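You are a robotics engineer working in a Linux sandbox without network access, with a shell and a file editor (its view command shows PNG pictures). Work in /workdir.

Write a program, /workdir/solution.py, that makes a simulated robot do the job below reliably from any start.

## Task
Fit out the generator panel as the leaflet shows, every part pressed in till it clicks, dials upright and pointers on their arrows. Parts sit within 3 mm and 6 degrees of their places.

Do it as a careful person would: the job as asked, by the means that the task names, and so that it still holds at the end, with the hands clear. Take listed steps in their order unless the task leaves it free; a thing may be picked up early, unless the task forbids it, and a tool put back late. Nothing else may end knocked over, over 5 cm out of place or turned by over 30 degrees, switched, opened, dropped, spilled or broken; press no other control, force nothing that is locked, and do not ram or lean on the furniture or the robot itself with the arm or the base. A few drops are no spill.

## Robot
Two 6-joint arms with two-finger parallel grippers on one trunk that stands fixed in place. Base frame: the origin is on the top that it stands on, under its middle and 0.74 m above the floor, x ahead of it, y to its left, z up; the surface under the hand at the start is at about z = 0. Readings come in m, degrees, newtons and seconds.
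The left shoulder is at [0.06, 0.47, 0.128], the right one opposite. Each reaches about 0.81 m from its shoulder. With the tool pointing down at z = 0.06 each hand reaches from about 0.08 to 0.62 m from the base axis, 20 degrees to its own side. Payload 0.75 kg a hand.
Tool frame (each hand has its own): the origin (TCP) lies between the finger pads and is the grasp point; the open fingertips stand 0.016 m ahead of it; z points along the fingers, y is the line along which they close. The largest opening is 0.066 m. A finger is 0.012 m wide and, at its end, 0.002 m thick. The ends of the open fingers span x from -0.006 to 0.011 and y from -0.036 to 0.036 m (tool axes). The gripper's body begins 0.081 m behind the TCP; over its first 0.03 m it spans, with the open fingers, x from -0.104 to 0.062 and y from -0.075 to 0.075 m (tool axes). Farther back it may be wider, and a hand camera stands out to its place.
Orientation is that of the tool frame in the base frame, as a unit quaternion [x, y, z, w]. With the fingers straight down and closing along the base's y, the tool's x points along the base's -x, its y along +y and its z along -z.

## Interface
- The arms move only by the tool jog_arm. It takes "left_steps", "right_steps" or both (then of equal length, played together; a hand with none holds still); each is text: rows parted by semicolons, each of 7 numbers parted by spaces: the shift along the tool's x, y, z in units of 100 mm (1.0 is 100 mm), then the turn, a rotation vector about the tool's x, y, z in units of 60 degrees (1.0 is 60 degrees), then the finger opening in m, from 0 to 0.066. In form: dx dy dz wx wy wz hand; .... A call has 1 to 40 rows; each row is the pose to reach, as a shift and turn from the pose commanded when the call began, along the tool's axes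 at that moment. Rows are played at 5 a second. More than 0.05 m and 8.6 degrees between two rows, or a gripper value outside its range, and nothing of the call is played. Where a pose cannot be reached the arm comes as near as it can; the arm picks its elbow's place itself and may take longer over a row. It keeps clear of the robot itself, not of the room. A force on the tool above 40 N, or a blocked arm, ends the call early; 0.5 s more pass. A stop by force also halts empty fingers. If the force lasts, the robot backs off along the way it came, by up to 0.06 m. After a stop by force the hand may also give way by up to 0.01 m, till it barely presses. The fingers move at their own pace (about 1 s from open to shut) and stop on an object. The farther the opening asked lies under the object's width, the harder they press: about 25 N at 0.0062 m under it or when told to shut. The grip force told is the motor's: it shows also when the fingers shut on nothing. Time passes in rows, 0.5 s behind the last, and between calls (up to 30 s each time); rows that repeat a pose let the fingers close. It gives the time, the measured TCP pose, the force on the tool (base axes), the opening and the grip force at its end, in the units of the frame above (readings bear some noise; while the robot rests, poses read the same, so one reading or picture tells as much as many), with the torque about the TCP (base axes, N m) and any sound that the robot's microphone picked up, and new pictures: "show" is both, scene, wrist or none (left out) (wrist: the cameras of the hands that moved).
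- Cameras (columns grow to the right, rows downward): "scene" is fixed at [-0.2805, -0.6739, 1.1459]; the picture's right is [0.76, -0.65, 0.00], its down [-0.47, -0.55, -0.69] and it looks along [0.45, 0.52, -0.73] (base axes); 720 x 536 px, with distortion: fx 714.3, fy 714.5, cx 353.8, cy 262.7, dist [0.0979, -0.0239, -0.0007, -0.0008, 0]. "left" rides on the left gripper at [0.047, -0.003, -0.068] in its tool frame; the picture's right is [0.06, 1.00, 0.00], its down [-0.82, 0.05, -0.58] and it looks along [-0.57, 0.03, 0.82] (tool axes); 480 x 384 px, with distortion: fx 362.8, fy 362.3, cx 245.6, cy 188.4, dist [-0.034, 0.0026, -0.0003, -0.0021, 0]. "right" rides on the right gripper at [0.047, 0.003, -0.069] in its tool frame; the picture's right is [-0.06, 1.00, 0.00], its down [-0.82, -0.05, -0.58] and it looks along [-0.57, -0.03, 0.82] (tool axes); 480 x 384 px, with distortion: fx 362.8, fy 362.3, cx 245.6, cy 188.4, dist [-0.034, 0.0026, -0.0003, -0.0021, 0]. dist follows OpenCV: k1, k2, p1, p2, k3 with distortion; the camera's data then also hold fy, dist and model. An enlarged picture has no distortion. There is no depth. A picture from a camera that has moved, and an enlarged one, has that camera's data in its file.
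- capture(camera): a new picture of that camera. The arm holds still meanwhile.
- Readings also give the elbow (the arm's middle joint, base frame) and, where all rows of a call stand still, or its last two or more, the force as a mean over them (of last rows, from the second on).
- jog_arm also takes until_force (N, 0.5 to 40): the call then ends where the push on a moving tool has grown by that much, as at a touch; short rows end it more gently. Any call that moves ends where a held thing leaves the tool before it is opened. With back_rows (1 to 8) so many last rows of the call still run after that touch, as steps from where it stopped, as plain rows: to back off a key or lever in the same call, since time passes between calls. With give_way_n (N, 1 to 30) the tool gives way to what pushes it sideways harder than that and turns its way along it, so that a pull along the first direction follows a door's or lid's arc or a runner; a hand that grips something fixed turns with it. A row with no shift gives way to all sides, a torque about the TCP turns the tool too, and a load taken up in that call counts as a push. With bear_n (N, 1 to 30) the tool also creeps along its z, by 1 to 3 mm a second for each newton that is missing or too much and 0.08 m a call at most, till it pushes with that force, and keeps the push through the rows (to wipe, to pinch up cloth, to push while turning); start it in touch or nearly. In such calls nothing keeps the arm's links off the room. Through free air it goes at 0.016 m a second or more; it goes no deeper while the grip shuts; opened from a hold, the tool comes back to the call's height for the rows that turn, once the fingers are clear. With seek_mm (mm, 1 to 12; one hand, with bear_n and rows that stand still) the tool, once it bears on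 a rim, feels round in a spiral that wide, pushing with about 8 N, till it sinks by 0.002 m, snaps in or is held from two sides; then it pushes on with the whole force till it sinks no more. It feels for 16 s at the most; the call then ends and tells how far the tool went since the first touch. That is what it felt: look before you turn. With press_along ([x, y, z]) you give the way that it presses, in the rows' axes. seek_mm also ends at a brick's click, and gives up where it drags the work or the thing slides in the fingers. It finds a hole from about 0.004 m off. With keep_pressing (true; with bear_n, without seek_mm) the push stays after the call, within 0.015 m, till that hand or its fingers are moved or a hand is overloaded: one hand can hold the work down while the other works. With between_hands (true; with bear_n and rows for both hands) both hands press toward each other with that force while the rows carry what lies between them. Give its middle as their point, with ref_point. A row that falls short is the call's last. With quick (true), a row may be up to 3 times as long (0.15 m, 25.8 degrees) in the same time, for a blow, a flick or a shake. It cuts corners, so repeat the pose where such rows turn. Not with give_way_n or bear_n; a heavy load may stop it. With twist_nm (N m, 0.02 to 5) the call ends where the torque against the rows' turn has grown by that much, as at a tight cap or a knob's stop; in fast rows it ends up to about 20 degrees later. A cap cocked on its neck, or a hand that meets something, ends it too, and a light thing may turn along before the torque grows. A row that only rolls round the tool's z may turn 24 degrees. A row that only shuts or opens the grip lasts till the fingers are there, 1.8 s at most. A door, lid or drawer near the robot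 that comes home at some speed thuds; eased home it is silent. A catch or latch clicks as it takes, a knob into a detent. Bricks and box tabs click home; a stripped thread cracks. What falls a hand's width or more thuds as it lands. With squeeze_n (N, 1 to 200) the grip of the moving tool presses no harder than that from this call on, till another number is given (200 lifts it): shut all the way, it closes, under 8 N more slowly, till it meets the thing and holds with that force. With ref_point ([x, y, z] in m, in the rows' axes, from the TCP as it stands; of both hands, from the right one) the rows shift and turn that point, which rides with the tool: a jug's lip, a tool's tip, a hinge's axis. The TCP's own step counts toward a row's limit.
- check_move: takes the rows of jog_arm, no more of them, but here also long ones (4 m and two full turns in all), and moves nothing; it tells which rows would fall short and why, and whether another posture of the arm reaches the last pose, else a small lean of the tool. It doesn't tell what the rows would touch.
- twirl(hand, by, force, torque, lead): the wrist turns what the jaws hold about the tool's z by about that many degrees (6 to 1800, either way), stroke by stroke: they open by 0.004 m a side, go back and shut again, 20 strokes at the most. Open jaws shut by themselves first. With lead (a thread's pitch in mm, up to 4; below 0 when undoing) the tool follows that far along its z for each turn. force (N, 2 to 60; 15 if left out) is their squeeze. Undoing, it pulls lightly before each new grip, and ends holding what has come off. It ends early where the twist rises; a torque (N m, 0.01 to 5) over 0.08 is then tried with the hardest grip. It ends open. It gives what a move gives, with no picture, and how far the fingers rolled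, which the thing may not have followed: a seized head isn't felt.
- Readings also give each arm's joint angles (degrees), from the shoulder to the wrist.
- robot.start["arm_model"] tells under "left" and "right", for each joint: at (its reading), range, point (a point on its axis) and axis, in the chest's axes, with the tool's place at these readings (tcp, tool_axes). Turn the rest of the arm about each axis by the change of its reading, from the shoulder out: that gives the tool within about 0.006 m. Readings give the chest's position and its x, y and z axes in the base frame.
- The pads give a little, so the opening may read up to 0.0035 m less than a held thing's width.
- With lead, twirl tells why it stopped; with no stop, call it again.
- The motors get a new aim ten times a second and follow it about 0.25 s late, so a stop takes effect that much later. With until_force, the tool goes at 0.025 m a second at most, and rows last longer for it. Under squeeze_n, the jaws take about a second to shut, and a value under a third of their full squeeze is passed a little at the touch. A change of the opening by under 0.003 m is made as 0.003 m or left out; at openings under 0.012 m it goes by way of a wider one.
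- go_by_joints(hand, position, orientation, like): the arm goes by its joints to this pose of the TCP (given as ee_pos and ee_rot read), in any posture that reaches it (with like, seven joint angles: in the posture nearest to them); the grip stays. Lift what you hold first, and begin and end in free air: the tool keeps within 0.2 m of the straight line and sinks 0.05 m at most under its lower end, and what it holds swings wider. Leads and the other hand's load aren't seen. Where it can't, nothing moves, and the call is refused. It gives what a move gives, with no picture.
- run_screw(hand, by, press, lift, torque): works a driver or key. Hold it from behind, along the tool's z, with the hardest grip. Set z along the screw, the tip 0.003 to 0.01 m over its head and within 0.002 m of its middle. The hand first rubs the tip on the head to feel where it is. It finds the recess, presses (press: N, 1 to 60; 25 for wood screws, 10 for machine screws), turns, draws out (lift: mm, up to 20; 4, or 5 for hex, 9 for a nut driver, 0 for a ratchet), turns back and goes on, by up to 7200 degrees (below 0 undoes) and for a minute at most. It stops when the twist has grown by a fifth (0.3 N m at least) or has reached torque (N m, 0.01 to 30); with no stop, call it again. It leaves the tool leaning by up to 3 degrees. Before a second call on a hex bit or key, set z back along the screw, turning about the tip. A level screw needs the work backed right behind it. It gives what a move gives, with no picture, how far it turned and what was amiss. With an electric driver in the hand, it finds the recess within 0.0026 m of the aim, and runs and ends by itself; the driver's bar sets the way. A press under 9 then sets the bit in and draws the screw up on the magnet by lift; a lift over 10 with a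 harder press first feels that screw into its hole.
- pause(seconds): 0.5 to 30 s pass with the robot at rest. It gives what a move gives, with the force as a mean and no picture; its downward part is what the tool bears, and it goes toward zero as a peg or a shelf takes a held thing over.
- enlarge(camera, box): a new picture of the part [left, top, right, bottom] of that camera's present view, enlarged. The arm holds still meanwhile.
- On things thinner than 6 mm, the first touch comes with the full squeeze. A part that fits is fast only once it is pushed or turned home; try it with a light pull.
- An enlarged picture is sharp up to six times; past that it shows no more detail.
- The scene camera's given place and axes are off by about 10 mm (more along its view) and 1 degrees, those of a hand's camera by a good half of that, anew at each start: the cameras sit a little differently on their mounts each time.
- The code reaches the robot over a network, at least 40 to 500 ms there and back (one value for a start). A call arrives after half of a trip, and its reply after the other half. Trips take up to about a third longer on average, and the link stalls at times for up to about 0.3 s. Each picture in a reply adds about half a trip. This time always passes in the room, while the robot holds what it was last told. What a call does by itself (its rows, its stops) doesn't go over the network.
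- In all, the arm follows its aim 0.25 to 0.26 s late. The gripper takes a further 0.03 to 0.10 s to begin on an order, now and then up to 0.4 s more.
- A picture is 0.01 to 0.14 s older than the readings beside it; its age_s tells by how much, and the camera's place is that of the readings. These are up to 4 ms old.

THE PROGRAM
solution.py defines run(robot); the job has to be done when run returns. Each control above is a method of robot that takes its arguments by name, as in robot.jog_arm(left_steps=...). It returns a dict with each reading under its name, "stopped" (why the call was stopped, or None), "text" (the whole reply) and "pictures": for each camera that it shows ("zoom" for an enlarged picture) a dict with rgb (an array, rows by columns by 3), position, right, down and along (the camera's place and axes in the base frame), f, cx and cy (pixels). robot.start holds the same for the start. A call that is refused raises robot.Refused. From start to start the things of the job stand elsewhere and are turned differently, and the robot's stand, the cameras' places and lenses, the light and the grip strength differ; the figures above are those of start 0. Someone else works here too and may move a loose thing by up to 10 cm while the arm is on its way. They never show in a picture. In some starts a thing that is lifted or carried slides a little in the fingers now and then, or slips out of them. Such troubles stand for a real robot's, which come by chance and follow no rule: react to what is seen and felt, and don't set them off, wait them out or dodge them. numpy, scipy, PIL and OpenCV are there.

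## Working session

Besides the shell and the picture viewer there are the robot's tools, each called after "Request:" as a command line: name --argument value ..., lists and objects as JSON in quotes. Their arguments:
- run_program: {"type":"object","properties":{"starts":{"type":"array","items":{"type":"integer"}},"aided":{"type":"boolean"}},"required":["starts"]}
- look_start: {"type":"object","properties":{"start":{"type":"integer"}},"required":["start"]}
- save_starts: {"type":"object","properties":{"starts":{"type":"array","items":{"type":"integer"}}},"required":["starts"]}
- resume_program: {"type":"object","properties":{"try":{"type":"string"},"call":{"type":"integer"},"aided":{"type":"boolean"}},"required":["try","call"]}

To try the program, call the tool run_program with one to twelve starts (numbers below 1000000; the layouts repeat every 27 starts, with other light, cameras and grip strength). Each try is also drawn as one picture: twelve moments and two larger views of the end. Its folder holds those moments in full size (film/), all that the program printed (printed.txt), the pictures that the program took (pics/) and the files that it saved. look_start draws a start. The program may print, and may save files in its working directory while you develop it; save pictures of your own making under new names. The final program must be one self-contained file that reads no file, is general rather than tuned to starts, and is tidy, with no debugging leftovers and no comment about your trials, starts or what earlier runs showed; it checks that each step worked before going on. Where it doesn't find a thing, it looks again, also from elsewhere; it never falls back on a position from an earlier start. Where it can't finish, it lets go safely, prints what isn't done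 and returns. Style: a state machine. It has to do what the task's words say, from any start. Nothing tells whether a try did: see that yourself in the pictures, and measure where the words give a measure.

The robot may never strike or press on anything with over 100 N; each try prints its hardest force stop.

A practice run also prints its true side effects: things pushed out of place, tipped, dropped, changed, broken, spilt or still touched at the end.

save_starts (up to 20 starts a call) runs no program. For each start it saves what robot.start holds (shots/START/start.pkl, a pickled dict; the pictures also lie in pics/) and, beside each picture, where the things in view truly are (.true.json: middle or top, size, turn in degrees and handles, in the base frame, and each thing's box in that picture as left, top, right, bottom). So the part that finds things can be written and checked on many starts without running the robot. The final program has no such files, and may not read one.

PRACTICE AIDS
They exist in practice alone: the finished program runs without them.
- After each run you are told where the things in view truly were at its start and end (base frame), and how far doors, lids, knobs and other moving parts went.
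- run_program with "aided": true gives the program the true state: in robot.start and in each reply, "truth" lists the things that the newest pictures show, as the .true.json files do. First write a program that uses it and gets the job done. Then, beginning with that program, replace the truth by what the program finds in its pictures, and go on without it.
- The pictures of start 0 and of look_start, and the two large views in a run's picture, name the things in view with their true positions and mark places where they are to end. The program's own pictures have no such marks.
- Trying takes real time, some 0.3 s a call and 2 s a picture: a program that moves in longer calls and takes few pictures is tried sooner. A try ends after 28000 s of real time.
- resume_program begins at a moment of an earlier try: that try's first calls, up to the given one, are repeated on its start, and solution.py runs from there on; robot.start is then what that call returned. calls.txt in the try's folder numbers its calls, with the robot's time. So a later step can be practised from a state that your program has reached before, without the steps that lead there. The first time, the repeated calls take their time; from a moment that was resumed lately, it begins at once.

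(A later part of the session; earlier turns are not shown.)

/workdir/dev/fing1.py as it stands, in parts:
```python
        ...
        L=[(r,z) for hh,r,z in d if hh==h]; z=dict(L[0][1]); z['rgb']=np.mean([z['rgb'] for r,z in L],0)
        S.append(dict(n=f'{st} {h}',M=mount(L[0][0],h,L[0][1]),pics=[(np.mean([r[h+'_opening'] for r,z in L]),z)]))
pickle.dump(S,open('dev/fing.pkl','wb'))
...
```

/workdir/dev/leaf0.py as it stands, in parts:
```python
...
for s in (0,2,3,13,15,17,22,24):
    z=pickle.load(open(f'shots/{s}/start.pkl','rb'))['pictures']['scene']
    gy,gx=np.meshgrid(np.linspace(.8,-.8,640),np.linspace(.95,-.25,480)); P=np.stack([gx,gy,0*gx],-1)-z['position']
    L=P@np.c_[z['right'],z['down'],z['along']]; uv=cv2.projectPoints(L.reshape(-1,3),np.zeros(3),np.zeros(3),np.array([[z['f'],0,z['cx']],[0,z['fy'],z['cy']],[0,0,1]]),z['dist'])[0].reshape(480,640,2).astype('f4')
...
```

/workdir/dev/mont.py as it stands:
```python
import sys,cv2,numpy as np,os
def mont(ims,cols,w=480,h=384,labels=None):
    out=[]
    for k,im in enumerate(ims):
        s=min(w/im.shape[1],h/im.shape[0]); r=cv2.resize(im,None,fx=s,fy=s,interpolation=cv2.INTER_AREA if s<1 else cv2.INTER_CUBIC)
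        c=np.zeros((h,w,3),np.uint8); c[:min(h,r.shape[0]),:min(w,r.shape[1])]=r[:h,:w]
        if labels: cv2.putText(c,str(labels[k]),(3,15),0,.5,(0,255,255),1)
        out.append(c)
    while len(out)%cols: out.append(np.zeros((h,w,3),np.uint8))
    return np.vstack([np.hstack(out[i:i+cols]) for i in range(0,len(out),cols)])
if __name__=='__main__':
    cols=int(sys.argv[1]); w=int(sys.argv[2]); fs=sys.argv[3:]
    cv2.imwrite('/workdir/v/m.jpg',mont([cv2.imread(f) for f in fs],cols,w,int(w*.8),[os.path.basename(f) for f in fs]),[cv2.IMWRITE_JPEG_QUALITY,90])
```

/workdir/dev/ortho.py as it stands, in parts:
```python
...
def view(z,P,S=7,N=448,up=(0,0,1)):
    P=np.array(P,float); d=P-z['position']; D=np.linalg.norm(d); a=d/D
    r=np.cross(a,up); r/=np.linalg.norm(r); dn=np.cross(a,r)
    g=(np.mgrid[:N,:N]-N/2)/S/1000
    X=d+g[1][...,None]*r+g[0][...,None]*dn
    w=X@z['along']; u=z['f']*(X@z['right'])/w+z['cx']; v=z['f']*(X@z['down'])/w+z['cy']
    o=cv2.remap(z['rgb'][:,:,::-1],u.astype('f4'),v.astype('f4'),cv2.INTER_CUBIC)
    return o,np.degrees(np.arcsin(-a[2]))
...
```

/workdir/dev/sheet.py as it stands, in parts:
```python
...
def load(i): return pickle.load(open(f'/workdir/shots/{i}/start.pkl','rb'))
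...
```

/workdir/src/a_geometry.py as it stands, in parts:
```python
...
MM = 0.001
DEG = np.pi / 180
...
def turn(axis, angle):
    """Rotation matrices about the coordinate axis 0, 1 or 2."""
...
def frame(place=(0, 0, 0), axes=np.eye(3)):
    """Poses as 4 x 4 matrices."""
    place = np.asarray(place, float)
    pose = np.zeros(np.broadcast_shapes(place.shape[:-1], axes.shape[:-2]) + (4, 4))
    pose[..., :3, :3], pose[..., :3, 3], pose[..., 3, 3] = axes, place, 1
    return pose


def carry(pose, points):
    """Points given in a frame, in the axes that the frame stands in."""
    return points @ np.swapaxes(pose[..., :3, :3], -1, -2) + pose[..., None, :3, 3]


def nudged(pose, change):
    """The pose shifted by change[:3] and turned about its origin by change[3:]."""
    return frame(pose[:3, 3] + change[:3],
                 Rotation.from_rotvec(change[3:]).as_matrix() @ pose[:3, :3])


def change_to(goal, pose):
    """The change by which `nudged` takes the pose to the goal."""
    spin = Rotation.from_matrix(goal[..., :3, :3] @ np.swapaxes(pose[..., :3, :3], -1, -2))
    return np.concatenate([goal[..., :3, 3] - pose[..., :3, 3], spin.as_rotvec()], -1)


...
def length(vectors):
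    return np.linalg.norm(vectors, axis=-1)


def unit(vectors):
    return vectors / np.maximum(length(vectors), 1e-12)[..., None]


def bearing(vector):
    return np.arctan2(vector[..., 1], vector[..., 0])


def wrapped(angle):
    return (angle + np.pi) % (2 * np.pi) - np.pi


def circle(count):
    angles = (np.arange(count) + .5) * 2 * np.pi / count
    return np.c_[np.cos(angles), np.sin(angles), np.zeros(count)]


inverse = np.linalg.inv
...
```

View /workdir/v/m.jpg

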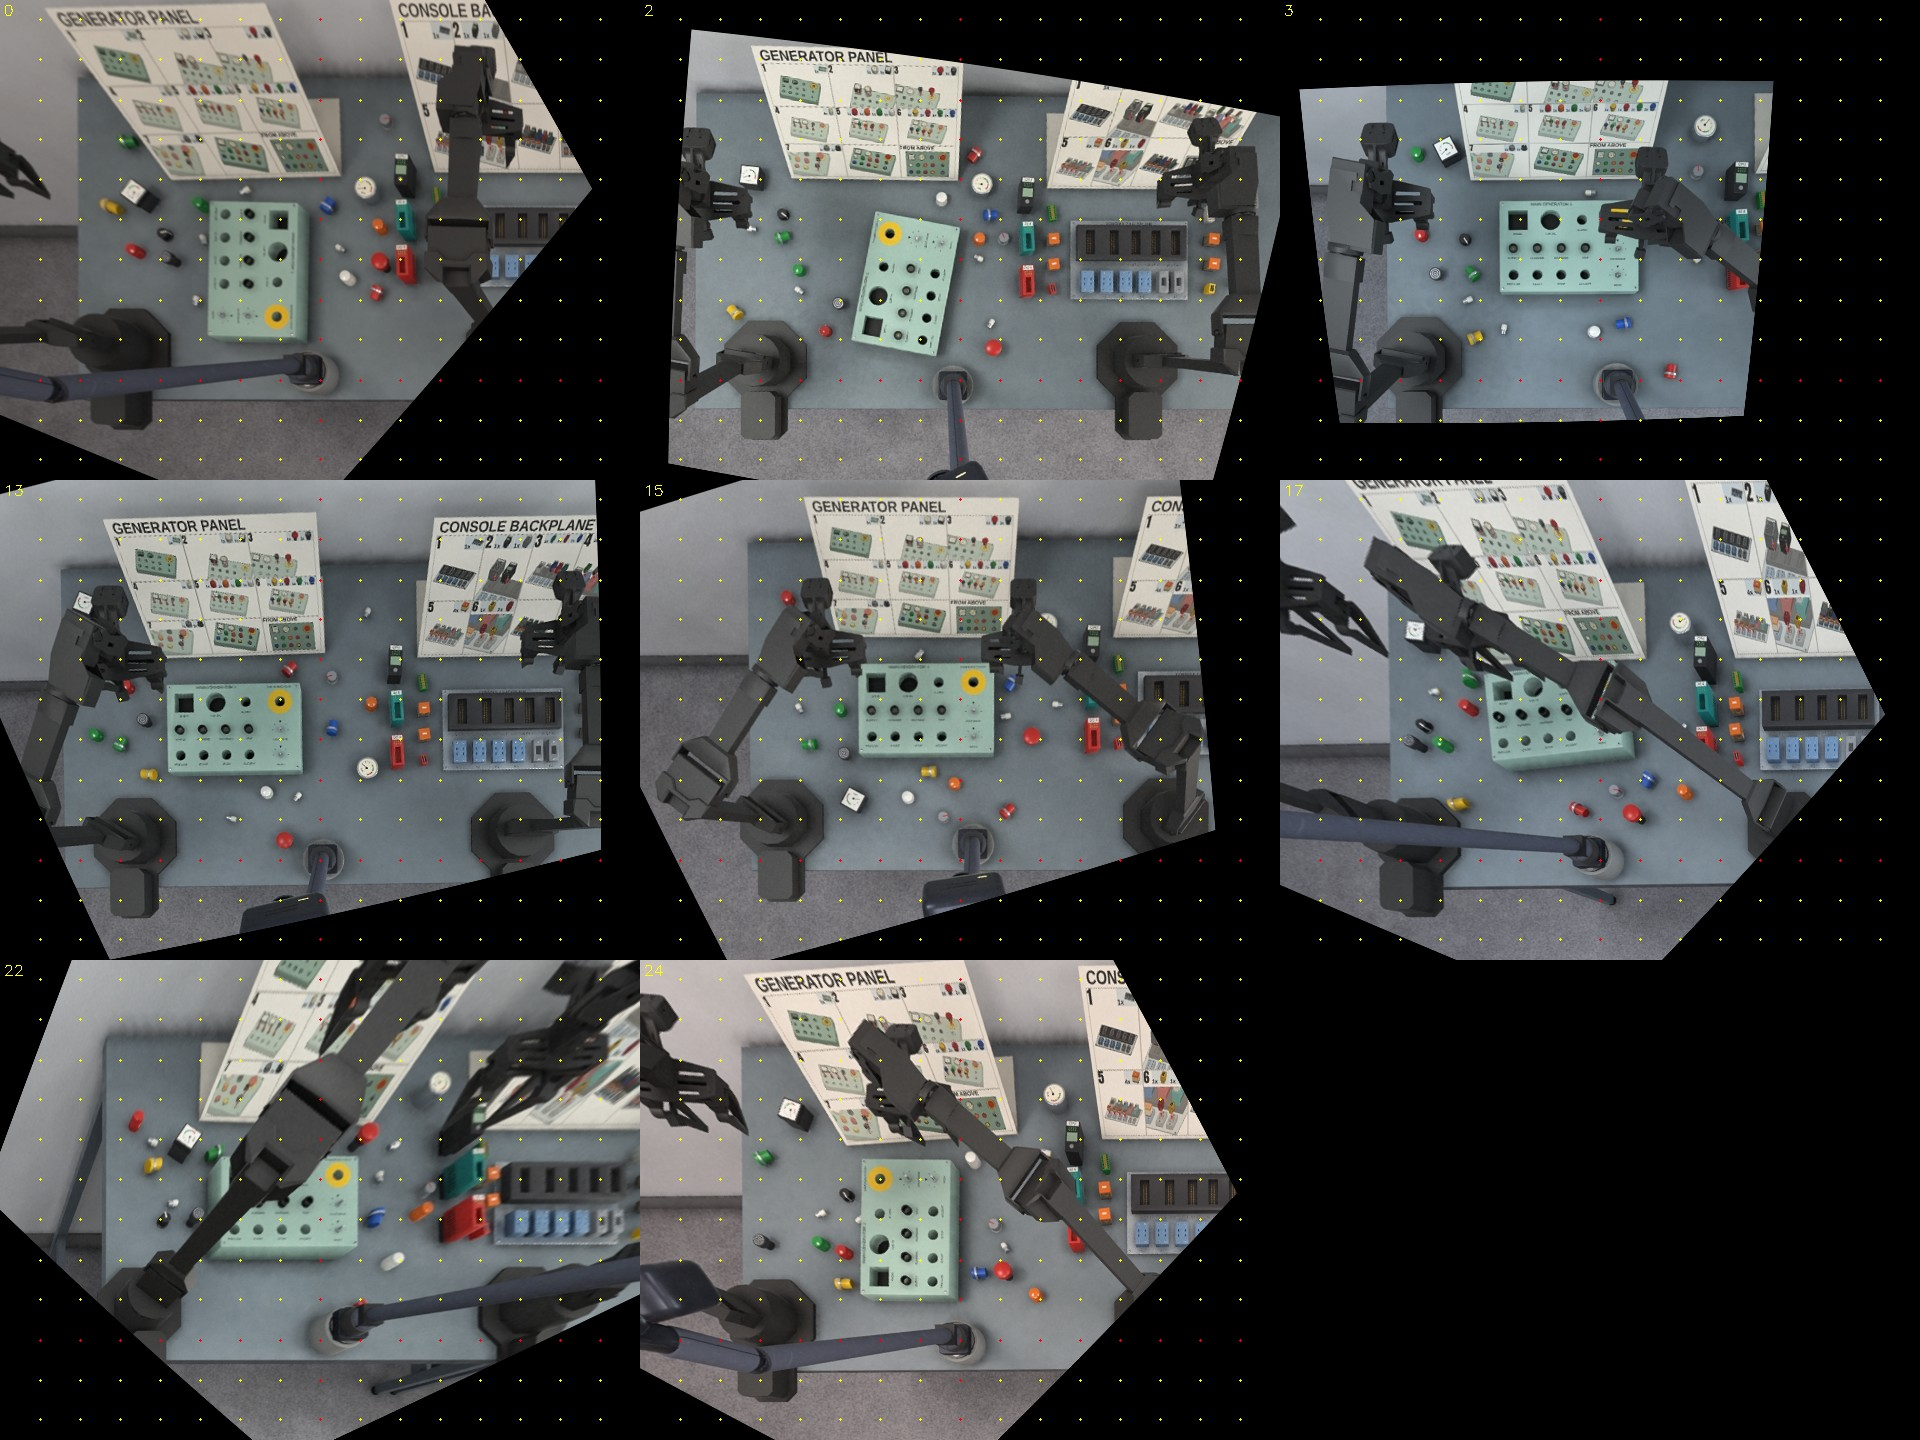

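```bash
cd /workdir && ls runs/005_start12/pics | head -30; python3 dev/mont.py 3 640 $(ls runs/005_start12/pics/*zoom*.png | head -6)
```

```text
000_left.json
000_left.png
000_right.json
000_right.png
000_scene.json
000_scene.png
002_left.json
002_left.png
006_right.json
006_right.png
007_right.json
007_right.png
007_scene.json
007_scene.png
008_left.json
008_left.png
009_right.json
009_right.png
010_zoom.json
010_zoom.png
011_left.json
011_left.png
013_right.json
013_right.png
014_left.json
014_left.png
016_right.json
016_right.png
```

View /workdir/v/m.jpg

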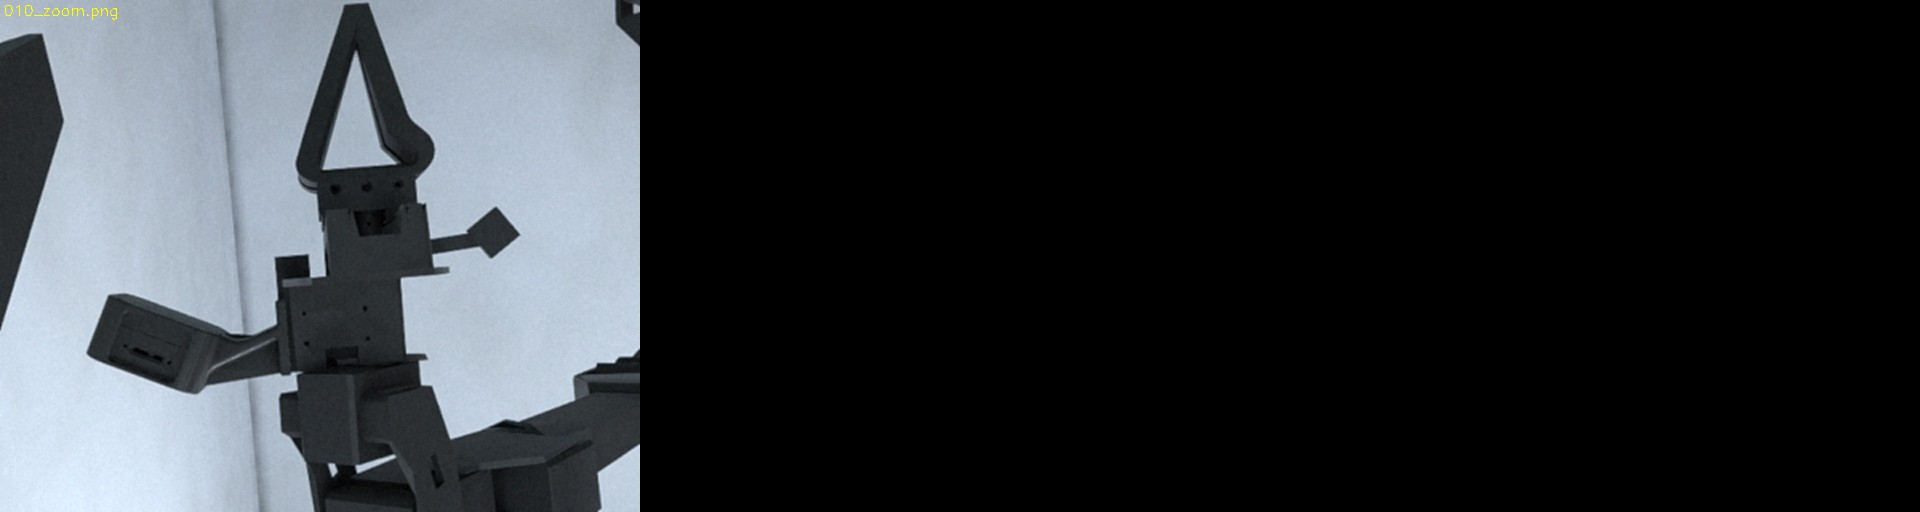

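```bash
cd /workdir && cat > src/b_shapes.py <<'E'
from a_geometry import *  # build: drop


# -------------------------------------------------------------------- shapes

class Solid:
    """A round or square body, given by rows of (height, half width, paint up to there) in mm."""

    def __init__(self, *profile, square=False):
        self.z = np.array([0] + [row[0] for row in profile]) * MM
        self.r = np.array([0] + [row[1] for row in profile]) * MM
        self.paints = [row[2] for row in profile]
        self.square, self.height, self.radius = square, self.z.max(), self.r.max()
        rings = [self.ring(z, r) for z, r in zip(self.z, self.r) if r > 0]
        self.rims = tuple(np.vstack(column) for column in zip(*rings))

    def ring(self, z, r, spacing=2.5 * MM):
        """Points round the body at one height, and the way the ring runs at each."""
        out = circle(4 * int(np.clip(1.6 * r / spacing, 3, 14)))
        along = out @ turn(2, -np.pi / 2)
        if self.square:
            out = out / np.abs(out).max(1, keepdims=True)
            along = np.trunc(along / np.abs(along).max(1, keepdims=True))
        return out * r + (0, 0, z), along

    def contains(self, points):
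        across = np.abs(points[..., :2]).max(-1) if self.square else length(points[..., :2])
        return across < np.interp(points[..., 2], self.z, self.r, left=0, right=0) - .2 * MM

    def hides(self, points, eye):
        steps = np.geomspace(.8 * MM, 90 * MM, 26)[:, None]
        return self.contains(points[:, None] + steps * unit(eye - points)[:, None]).any(1)

    def edges(self, eye):
        """Points and directions of the rims and flanks that show from the eye."""
        points, tangents = [self.rims[0]], [self.rims[1]]
        for z0, z1, r0, r1 in zip(self.z, self.z[1:], self.r, self.r[1:]):
            count = int((z1 - z0) / (2.5 * MM))
            grazing = (r0 + (r1 - r0) * (eye[2] - z0) / max(z1 - z0, 1e-6)) / length(eye[:2])
            if count == 0 or abs(grazing) >= 1 and not self.square:
                continue
            outs = (circle(4) * np.sqrt(2) if self.square else
                    turn(2, bearing(eye) + np.array([-1, 1]) * np.arccos(grazing))[..., 0])
            for out in outs:
                foot, run = out * r0 + (0, 0, z0), out * (r1 - r0) + (0, 0, z1 - z0)
                points.append(foot + (np.arange(count)[:, None] + .5) / count * run)
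                tangents.append(np.tile(unit(run), (count, 1)))
        points, tangents = np.vstack(points), np.vstack(tangents)
        shown = ~self.hides(points, eye)
        return points[shown], tangents[shown]


def strokes(corners, spacing):
    """Points along a line through the corners, and its direction at each."""
    points, tangents = [], []
    for start, end in zip(corners, corners[1:]):
        count = max(2, int(length(end - start) / spacing))
        points.append(start + (np.arange(count)[:, None] + 1) / (count + 1) * (end - start))
        tangents.append(np.tile(unit(end - start), (count, 1)))
    return np.vstack(points), np.vstack(tangents)


class Fingers:
    """The outline of the two fingers as the hand's own camera sees it, in the tool frame."""

    RIM = np.array([[13.1, 11.3, -6], [8.7, 1.42, 16], [8.6, 0, 16],
                    [-1.35, 0, 16], [-17.7, 4.7, -30]]) * MM
    ROOT = np.array([[30, 34, -40], [30, 6, -40], [-22, 6, -42], [-22, 34, -42]]) * MM

    def __init__(self, opening):
        def pair(points):
            return [(points + (0, opening / 2, 0)) * (1, side, 1) for side in (-1, 1)]
        self.rims, self.hulls = pair(self.RIM), pair(np.vstack([self.RIM, self.ROOT]))

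    def edges(self, _eye):
        return tuple(map(np.vstack, zip(*(strokes(rim, 1.2 * MM) for rim in self.rims))))


# --------------------------------------------------------------------- panel

PANEL_TOP = 50 * MM
PANEL_HALF = np.array([160, 105]) * MM
COLUMNS = (-127.5, -72.5, -17.5, 37.5)
HOLDER = Solid((0, 10.5, 'black'), (11, 10.5, 'black'), (11, 7, 'black'), (11, 0, 'black'))
SHAFT = Solid((0, 6, 'steel'), (2, 6, 'steel'), (2, 3, 'steel'), (16, 3, 'steel'), (16, 0, 'steel'))
HOLES = ([(-117.5, 61, 22.75, True), (-41.5, 61, 23.25, False), (31, 61, 11.75, False),
          (113, 61, 11.75, False)] + [(x, -65, 11.75, False) for x in COLUMNS])
YELLOW_RING = (113, 61, 28.6, False)


class Panel:
    """The panel with what stands on it. Its frame lies in the middle of its top face."""

    def __init__(self):
        self.pose = None
        self.standing = [(HOLDER, frame((x * MM, -5 * MM, 0))) for x in COLUMNS]
        self.standing += [(SHAFT, frame((113 * MM, y * MM, 0))) for y in (-7, -67)]
        corners = np.array([[1, 1], [-1, 1], [-1, -1], [1, -1], [1, 1]]) * PANEL_HALF
        self.corners = np.c_[corners, np.zeros(5)]
        lines = [strokes(self.corners, 8 * MM)]
        for x, y, half, square in HOLES + [YELLOW_RING]:
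            points, tangents = Solid((0, half, None), square=square).rims
            lines.append((points + (x * MM, y * MM, 0), tangents))
        self.flat = tuple(map(np.vstack, zip(*lines)))

    def edges(self, eye):
        points, tangents = [self.flat[0]], [self.flat[1]]
        for solid, pose in self.standing:
            own, along = solid.edges(carry(inverse(pose), eye)[0])
            own = carry(pose, own)
            above = own[:, 2] > MM
            points.append(own[above])
            tangents.append(along[above] @ pose[:3, :3].T)
        points, tangents = np.vstack(points), np.vstack(tangents)
        shown = np.ones(len(points), bool)
        for solid, pose in self.standing:
            near = length(points - pose[:3, 3]) < solid.radius + 60 * MM
            back = inverse(pose)
            shown[near] &= ~solid.hides(carry(back, points[near]), carry(back, eye)[0])
        return points[shown], tangents[shown]

    def sketch(self, places):
        """The colours that the panel and the table round it roughly have at these places."""
        colours = np.full(places.shape, (95, 105, 112), np.float32)
        colours[(np.abs(places[..., :2]) < PANEL_HALF).all(-1)] = (150, 185, 168)
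        marks = [(YELLOW_RING, (220, 180, 40))] + [(hole, (70, 85, 78)) for hole in HOLES]
        for (x, y, half, square), colour in marks:
            away = np.abs(places[..., :2] / MM - (x, y))
            colours[(away.max(-1) if square else length(away)) < half] = colour
        for solid, pose in self.standing:
            colours[length(places[..., :2] - pose[:2, 3]) < solid.radius] = PAINTS[solid.paints[-1]]
        return colours


PAINTS = {'black': (40, 40, 42), 'steel': (150, 152, 155)}
E
cat > src/c_view.py <<'E'
from b_shapes import *  # build: drop


# ------------------------------------------------------------------ pictures

def camera_pose(picture):
    axes = np.c_[picture['right'], picture['down'], picture['along']]
    return frame(picture['position'], Rotation.from_matrix(axes).as_matrix())


def sample(image, pixels, border=cv2.BORDER_REPLICATE):
    """The image's values at pixels, an array of any shape with column and row last."""
    flat = np.clip(pixels.reshape(-1, 2), -1e4, 1e4).astype(np.float32)
    padded = np.zeros((len(flat) // 512 + 1, 512, 2), np.float32)
    padded.reshape(-1, 2)[:len(flat)] = flat
    values = cv2.remap(image, padded, None, cv2.INTER_LINEAR, borderMode=border)
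    return values.reshape(-1, *image.shape[2:])[:len(flat)].reshape(
        pixels.shape[:-1] + image.shape[2:])


class View:
    """A picture without distortion, and the pose of the camera that took it."""

    def __init__(self, picture, pose):
        self.pose, self.focal = pose, picture['f']
        self.centre = np.array([picture['cx'], picture['cy']])
        self.rgb = cv2.GaussianBlur(picture['rgb'].astype(np.float32), (0, 0), .7)
        self.clear = np.ones(self.rgb.shape[:2], np.float32)
        across, down = (cv2.Sobel(self.rgb, -1, *order, scale=1 / 8) for order in ((1, 0), (0, 1)))
        xx, yy, xy = (across * across).mean(2), (down * down).mean(2), (across * down).mean(2)
        self.grain = cv2.GaussianBlur(np.dstack([xx - yy, 2 * xy]) / (xx + yy + 5)[..., None],
                                      (0, 0), .7)

    @property
    def eye(self):
        return self.pose[:3, 3]

    def project(self, points):
        local = (points - self.eye) @ self.pose[:3, :3]
        return local[..., :2] / np.maximum(local[..., 2:], MM) * self.focal + self.centre

    def rays(self, pixels):
        flat = (pixels - self.centre) / self.focal
        return np.concatenate([flat, np.ones_like(flat[..., :1])], -1) @ self.pose[:3, :3].T

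    def meet(self, pixels, height):
        """Where the lines of sight through these pixels come down to the height."""
        rays = self.rays(pixels)
        return self.eye + rays * (height - self.eye[2]) / np.minimum(rays[..., 2:], -1e-3)

    def sees(self, pixels):
        return sample(self.clear, pixels, cv2.BORDER_CONSTANT) > .99

    def hull(self, points):
        """A mask of what the convex body round these points covers."""
        mask = np.zeros(self.clear.shape, np.uint8)
        pixels = np.clip(self.project(points), -3e3, 3e3).round().astype(np.int32)
        return cv2.fillConvexPoly(mask, cv2.convexHull(pixels), 1)

    def cover(self, points, margin=4):
        """Leave out what the convex body round these points hides."""
        self.clear[cv2.dilate(self.hull(points), np.ones((2 * margin + 1,) * 2)) > 0] = 0

    def trace(self, body, pose):
        """The body's visible edges: their points, their pixels and the pixels' normals."""
        points, tangents = body.edges(carry(inverse(pose), self.eye)[0])
        points = carry(pose, points)
        pixels = self.project(points)
        along = unit(self.project(points + .1 * MM * tangents @ pose[:3, :3].T) - pixels)
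        seen = self.sees(pixels)
        return points[seen], pixels[seen], along[seen, ::-1] * (1, -1)

    def best_shift(self, body, pose, reach):
        """The shift in pixels at which the body's edges fit best, and how well (0 to 1)."""
        _, pixels, normals = self.trace(body, pose)
        if len(pixels) < 12:
            return 0., np.zeros(2)
        steps = np.arange(-reach, reach + 1, 1 + reach // 12)
        shifts = np.stack(np.meshgrid(steps, steps), -1).reshape(-1, 2)
        wanted = np.c_[normals[:, 0] ** 2 - normals[:, 1] ** 2, 2 * normals.prod(1)]
        found = sample(self.grain, pixels + shifts[:, None], cv2.BORDER_CONSTANT)
        scores = np.einsum('spk,pk->s', found, wanted) / (len(pixels) + 5)
        return scores.max(), shifts[scores.argmax()]

    def edge_offsets(self, pixels, normals, reach):
        """How far along its normal the picture's edge lies from each pixel, where there is one."""
        steps = np.arange(-reach - 1, reach + 1.1, .5)
        lines = pixels[:, None] + steps[:, None] * normals[:, None]
        aside = normals[:, None, ::-1] * (1, -1)
        colours = sum(sample(self.rgb, lines + k * aside) for k in (-1.5, 0, 1.5)) / 3
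        slope = length(colours[:, 2:] - colours[:, :-2]) / np.sqrt(3)
        left, middle, right = slope[:, :-2], slope[:, 1:-1], slope[:, 2:]
        peaks = (middle >= left) & (middle > right) & (middle > 1.5)
        appeal = peaks * np.sqrt(middle) * np.exp(-(steps[2:-2] / reach) ** 2)
        best = np.arange(len(pixels)), appeal.argmax(1)
        bend = np.minimum(left[best] - 2 * middle[best] + right[best], -1e-6)
        return steps[2:-2][best[1]] + (left[best] - right[best]) / (4 * bend), peaks[best]

    def fit(self, body, start, doubt, reaches=(4, 3, 2, 2), axes=np.eye(3), prior=None):
        """Move the body so that its edges lie on the picture's.

        `doubt` tells how far the prior pose may be off: three shifts and three turns along
        the axes. Gives the pose, its information matrix and the share of edges found.
        """
        spread = np.kron(np.eye(2), axes) / doubt
        belief, prior, pose = spread @ spread.T, start if prior is None else prior, start
        information, share = belief, 0.
        for reach in reaches:
            points, pixels, normals = self.trace(body, pose)
            if len(points) < 12:
                return pose, belief, 0.
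            offsets, found = self.edge_offsets(pixels, normals, reach)
            pull = np.stack([((self.project(points + step) - pixels) * normals).sum(1)
                             for step in np.eye(3) * 1e-5], 1) / 1e-5
            jacobian = np.c_[pull, np.cross(points - pose[:3, 3], pull)]
            change = np.zeros(6)
            for scale in np.geomspace(reach, reach / 4, 5):
                weights = 2 * found / (1 + ((offsets - jacobian @ change) / scale) ** 2) ** 2
                information = (jacobian.T * weights) @ jacobian + belief
                change = np.linalg.solve(information, jacobian.T @ (weights * offsets)
                                         + belief @ change_to(prior, pose))
            pose = nudged(pose, change)
            share = np.mean(found & (np.abs(offsets - jacobian @ change) < 1))
        return pose, information, share


def doubt(shift_mm, turn_degrees):
    return np.r_[np.broadcast_to(shift_mm, 3) * MM, np.broadcast_to(turn_degrees, 3) * DEG]


def find_fingers(view, opening):
    """The tool's pose from the outline of its fingers, in a view that stands in the tool frame."""
    fingers, tries = Fingers(opening), []
    for depth in np.arange(-20, 21, 2.5) * MM:
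        pose = frame(depth * view.pose[:3, 2])
        score, shift = view.best_shift(fingers, pose, 46)
        tip = carry(pose, Fingers.RIM[2] * (1, 0, 1))[0]
        distance = (tip - view.eye) @ view.pose[:3, 2]
        tries.append((score, nudged(pose, np.r_[view.pose[:3, :2] @ shift * distance / view.focal,
                                                0, 0, 0])))
    fits = [view.fit(fingers, pose, doubt(15, 1.5), (14, 10, 6, 4, 3, 2, 2))
            for _, pose in sorted(tries, key=lambda entry: -entry[0])[:5]]
    return max(fits, key=lambda fit: fit[2])


def match_panel(view, panel, guess, span, turns):
    """The pose near the guess at which the picture looks most like the panel."""
    cell = 3 * MM

    def places(half):
        x, y = (np.arange(-count, count + 1) * cell for count in (half / cell).astype(int))
        return np.stack(np.broadcast_arrays(x, y[:, None], 0.), -1)

    sketch = cv2.GaussianBlur(panel.sketch(places(PANEL_HALF + 15 * MM)), (0, 0), .8)
    grid, best = places(PANEL_HALF + 15 * MM + span), (-1, guess)
    for angle in turns:
        pose = guess @ frame(axes=turn(2, angle))
        pixels = view.project(grid @ pose[:3, :3].T + pose[:3, 3])
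        flat, seen = sample(view.rgb, pixels), view.sees(pixels)
        if not seen.any():
            continue
        flat[~seen] = flat[seen].mean(0)
        scores = cv2.matchTemplate(flat, sketch, cv2.TM_CCOEFF)
        _, score, _, corner = cv2.minMaxLoc(scores * np.sqrt(np.maximum(
            cv2.matchTemplate(flat, sketch, cv2.TM_CCOEFF_NORMED), 0)))
        if score > best[0]:
            shift = (np.array(corner) - (np.array(scores.shape[::-1]) - 1) / 2) * cell
            best = score, pose @ frame((*shift, 0))
    return best[1]
E
cat > dev/draw.py <<'E'
import cv2,numpy as np
def img(view,k=1.5,gamma=.8):
    im=np.clip((view.rgb[:,:,::-1]/255.)**gamma*255,0,255).astype('u1'); return cv2.resize(im,None,fx=k,fy=k,interpolation=cv2.INTER_CUBIC)
def dots(im,view,body,pose,k=1.5,col=(0,0,255)):
    for p in view.trace(body,pose)[1]: cv2.circle(im,tuple((((p+.5)*k-.5)*16).astype(int)),12,col,-1,cv2.LINE_AA,4)
    return im
E
cat > dev/t_view.py <<'E'
import sys; sys.path[:0]=['src','dev']
from c_view import *
import pickle,time,json
from mont import mont; from draw import *
from lib0 import pose
np.set_printoptions(suppress=True,precision=2,linewidth=170)
def undist(z):
    z=dict(z); K=np.array([[z['f'],0,z['cx']],[0,z['fy'],z['cy']],[0,0,1]]); K2=K.copy(); K2[1,1]=K[0,0]; z['rgb']=cv2.undistort(z['rgb'],K,z['dist'],None,K2); return z
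ims=[]
for s in range(27):
    d=pickle.load(open(f'shots/{s}/start.pkl','rb')); t=time.time()
    tr=json.load(open(f'shots/{s}/pics/000_scene.true.json'))['things'][0]
    z=undist(d['pictures']['scene']); v=View(z,camera_pose(z)); P=Panel()
    g=match_panel(v,P,frame((.3,.1,PANEL_TOP)),.25,np.arange(0,360,5)*DEG); t1=time.time()-t
    T,I,sh=v.fit(P,g,doubt((20,20,15),(1,1,5)),(6,4,3,2,2))
    o=f"{s} {t1:.1f} {(T[:3,3]-[*tr['centre'][:2],.05])*1000} {wrapped(bearing(T[:3,0])-tr['yaw']*DEG)/DEG:.1f} {sh:.2f}"
    for h in ('left','right'):
        z=undist(d['pictures'][h]); v=View(z,inverse(pose(d,h))@camera_pose(z)); t=time.time()
        T,I,sh=find_fingers(v,d[h+'_opening']); o+=f' | {change_to(T,np.eye(4))/doubt(1,1)} {sh:.2f}'
        if s<6: ims.append(dots(img(v),v,Fingers(.066),T))
    print(o)
cv2.imwrite('v/m.jpg',mont(ims,4,500,400),[1,90])
E
python3 dev/t_view.py
```

```text
0 1.2 [10.97  1.48  4.56] -0.2 0.86 | [-5.99  0.9   0.09  0.29  0.33  0.34] 0.99 | [-3.95 -4.09 -0.15  0.39  0.25 -0.35] 0.97
1 1.2 [ -7.64  -9.8  -12.39] -0.3 0.84 | [-19.4    1.81  14.75   0.21   0.74   0.77] 0.98 | [ 0.93  1.05 -0.09 -0.5   1.43  0.07] 1.00
2 1.2 [-15.04  17.6  -19.34] 0.4 0.89 | [-1.73 -2.37 -3.87 -0.31 -0.11  0.61] 1.00 | [ 5.09 -0.43 -6.43 -0.25  0.92  0.16] 0.99
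3 1.2 [ -6.4  -25.65  30.44] 0.3 0.74 | [ 6.52  1.2  -4.46  0.41  0.01 -0.01] 0.99 | [ 6.59 -5.99 -4.98 -0.33  0.48 -0.15] 0.97
4 1.2 [ -9.38 -17.79 -20.36] -0.3 0.78 | [ 2.29 -0.96 -6.84  0.73  0.36  0.14] 1.00 | [ 3.38  0.13 -9.69 -0.3   0.21 -0.54] 0.99
5 1.1 [ 50.21  -9.36 -24.73] 2.8 0.49 | [1.1  4.04 5.9  0.06 0.71 0.27] 0.97 | [ 4.64  0.96  6.46 -0.18  0.21  0.31] 0.99
6 1.1 [ 2.38 -8.12 11.61] -0.1 0.83 | [-6.85 -1.    1.65 -0.15  0.37  0.26] 0.99 | [ 1.54  2.88 -1.81 -0.17 -0.04  0.1 ] 1.00
7 1.1 [18.99 -9.67  1.47] -0.4 0.76 | [-6.03 -5.76  6.6   0.32  0.96  0.51] 1.00 | [-5.34 -3.3  -7.88  0.01  0.18  0.17] 0.98
8 1.1 [-13.28  22.88  -9.58] 0.7 0.85 | [ 2.17  0.03 -2.66  0.8   0.61 -0.32] 0.99 | [ 7.99  3.52 -0.55  0.16  0.86 -0.68] 1.00
9 1.2 [17.14 -0.52 14.1 ] -0.1 0.83 | [ 5.08 -2.91 -9.66  0.35  0.25  0.52] 0.96 | [ 0.65 -5.93 -9.21  0.18  0.45  0.32] 0.98
10 1.1 [  2.2  -18.44 -17.76] 0.1 0.81 | [-6.64  2.17 11.09  0.3   0.4   0.32] 0.95 | [ 2.9   2.07 -4.01 -0.53  1.21  0.25] 0.99
11 1.1 [  3.27  15.61 -21.02] 0.7 0.64 | [ 1.54  4.8   3.48 -0.29  0.31  0.35] 0.99 | [3.52 3.41 0.51 0.3  0.01 0.49] 1.00
12 1.1 [-3.13 -5.42 11.45] -0.1 0.91 | [-11.69  -4.69   9.76   0.28   0.15   0.37] 0.98 | [ 2.17  3.54  7.8   0.51  0.32 -0.22] 1.00
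13 1.1 [-3.96 -3.58 -5.42] 0.9 0.85 | [-4.54  7.03  1.84  0.52  0.44 -0.42] 0.96 | [ 9.99 -5.3  -7.01 -0.29  0.19  0.43] 0.98
14 1.2 [-8.36  2.72 10.26] 0.3 0.84 | [-7.67 -4.04  9.3   0.37 -0.7   0.28] 0.98 | [-0.83  3.24 -4.56 -0.28  0.39 -0.38] 0.97
15 1.2 [ 32.49 -30.58  24.59] 0.2 0.88 | [-6.14 -2.58 -8.84  0.2  -0.    0.67] 0.99 | [-5.8   5.33  1.27 -0.27  0.98 -0.05] 1.00
16 1.2 [ 9.    5.29 -6.06] -0.2 0.86 | [ 5.05 -2.47 -9.33  0.01  0.54 -0.43] 0.98 | [ 6.83 -1.85 -6.85 -0.23  0.49 -0.46] 0.99
17 1.1 [  3.91  12.04 -25.76] -1.7 0.56 | [ 9.32 -2.91 -9.27  0.34  0.4   0.41] 0.98 | [-6.09  0.26  3.82 -0.2   1.1   0.43] 0.99
18 1.2 [11.18 11.94  0.66] -0.2 0.72 | [-8.36 -4.64  2.44  0.27 -0.3   0.27] 1.00 | [ 3.27 -3.03  0.11 -0.75  0.06 -0.23] 1.00
19 1.2 [  6.89 -17.01  -1.9 ] -0.7 0.88 | [-2.94 -0.73 -6.32 -0.02 -0.29  1.21] 1.00 | [-1.5   1.77  0.02  0.46  1.05 -0.3 ] 0.99
20 1.2 [  2.63 -16.31   0.14] -0.3 0.59 | [ 0.51 -7.31  2.51  0.88  0.75  0.11] 0.97 | [ 0.27 -2.71 -1.91 -0.28 -0.49  0.38] 0.96
21 1.2 [-12.36  -6.14  -9.38] -0.1 0.88 | [ 13.2    2.29 -12.89   0.27   0.59  -0.06] 1.00 | [ 3.06  2.34 -1.59 -0.44  1.42  0.25] 0.99
22 1.2 [  9.57 -13.93   7.34] 0.0 0.63 | [ 6.12  6.03  0.85 -0.14  0.59 -0.02] 0.94 | [10.54 -3.77 -7.03  0.21  0.06 -0.09] 0.98
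23 1.2 [-12.9   15.91 -19.67] 1.1 0.78 | [-2.06  0.23  1.82  0.32  1.    0.23] 1.00 | [-1.88  1.72 -1.97  0.23  0.87  0.1 ] 0.99
24 1.2 [-18.09 -19.8   16.56] 0.3 0.91 | [-3.    0.97  1.84 -0.31 -0.67  0.79] 0.98 | [ 6.54  0.52 -2.79 -0.67  0.96  0.45] 0.99
25 1.2 [ -4.3  -42.95 -15.52] 0.4 0.46 | [ 0.66  2.31 -4.25  0.46  0.4   0.01] 0.99 | [ 0.74 -1.83  6.47  0.55  1.06 -0.35] 1.00
26 1.3 [ 5.34 22.35 -4.77] 0.1 0.89 | [ 7.19  3.08 -3.57 -0.02  0.86  0.81] 0.98 | [ 2.94  2.57 -7.09  0.23  1.15 -0.35] 0.96
```

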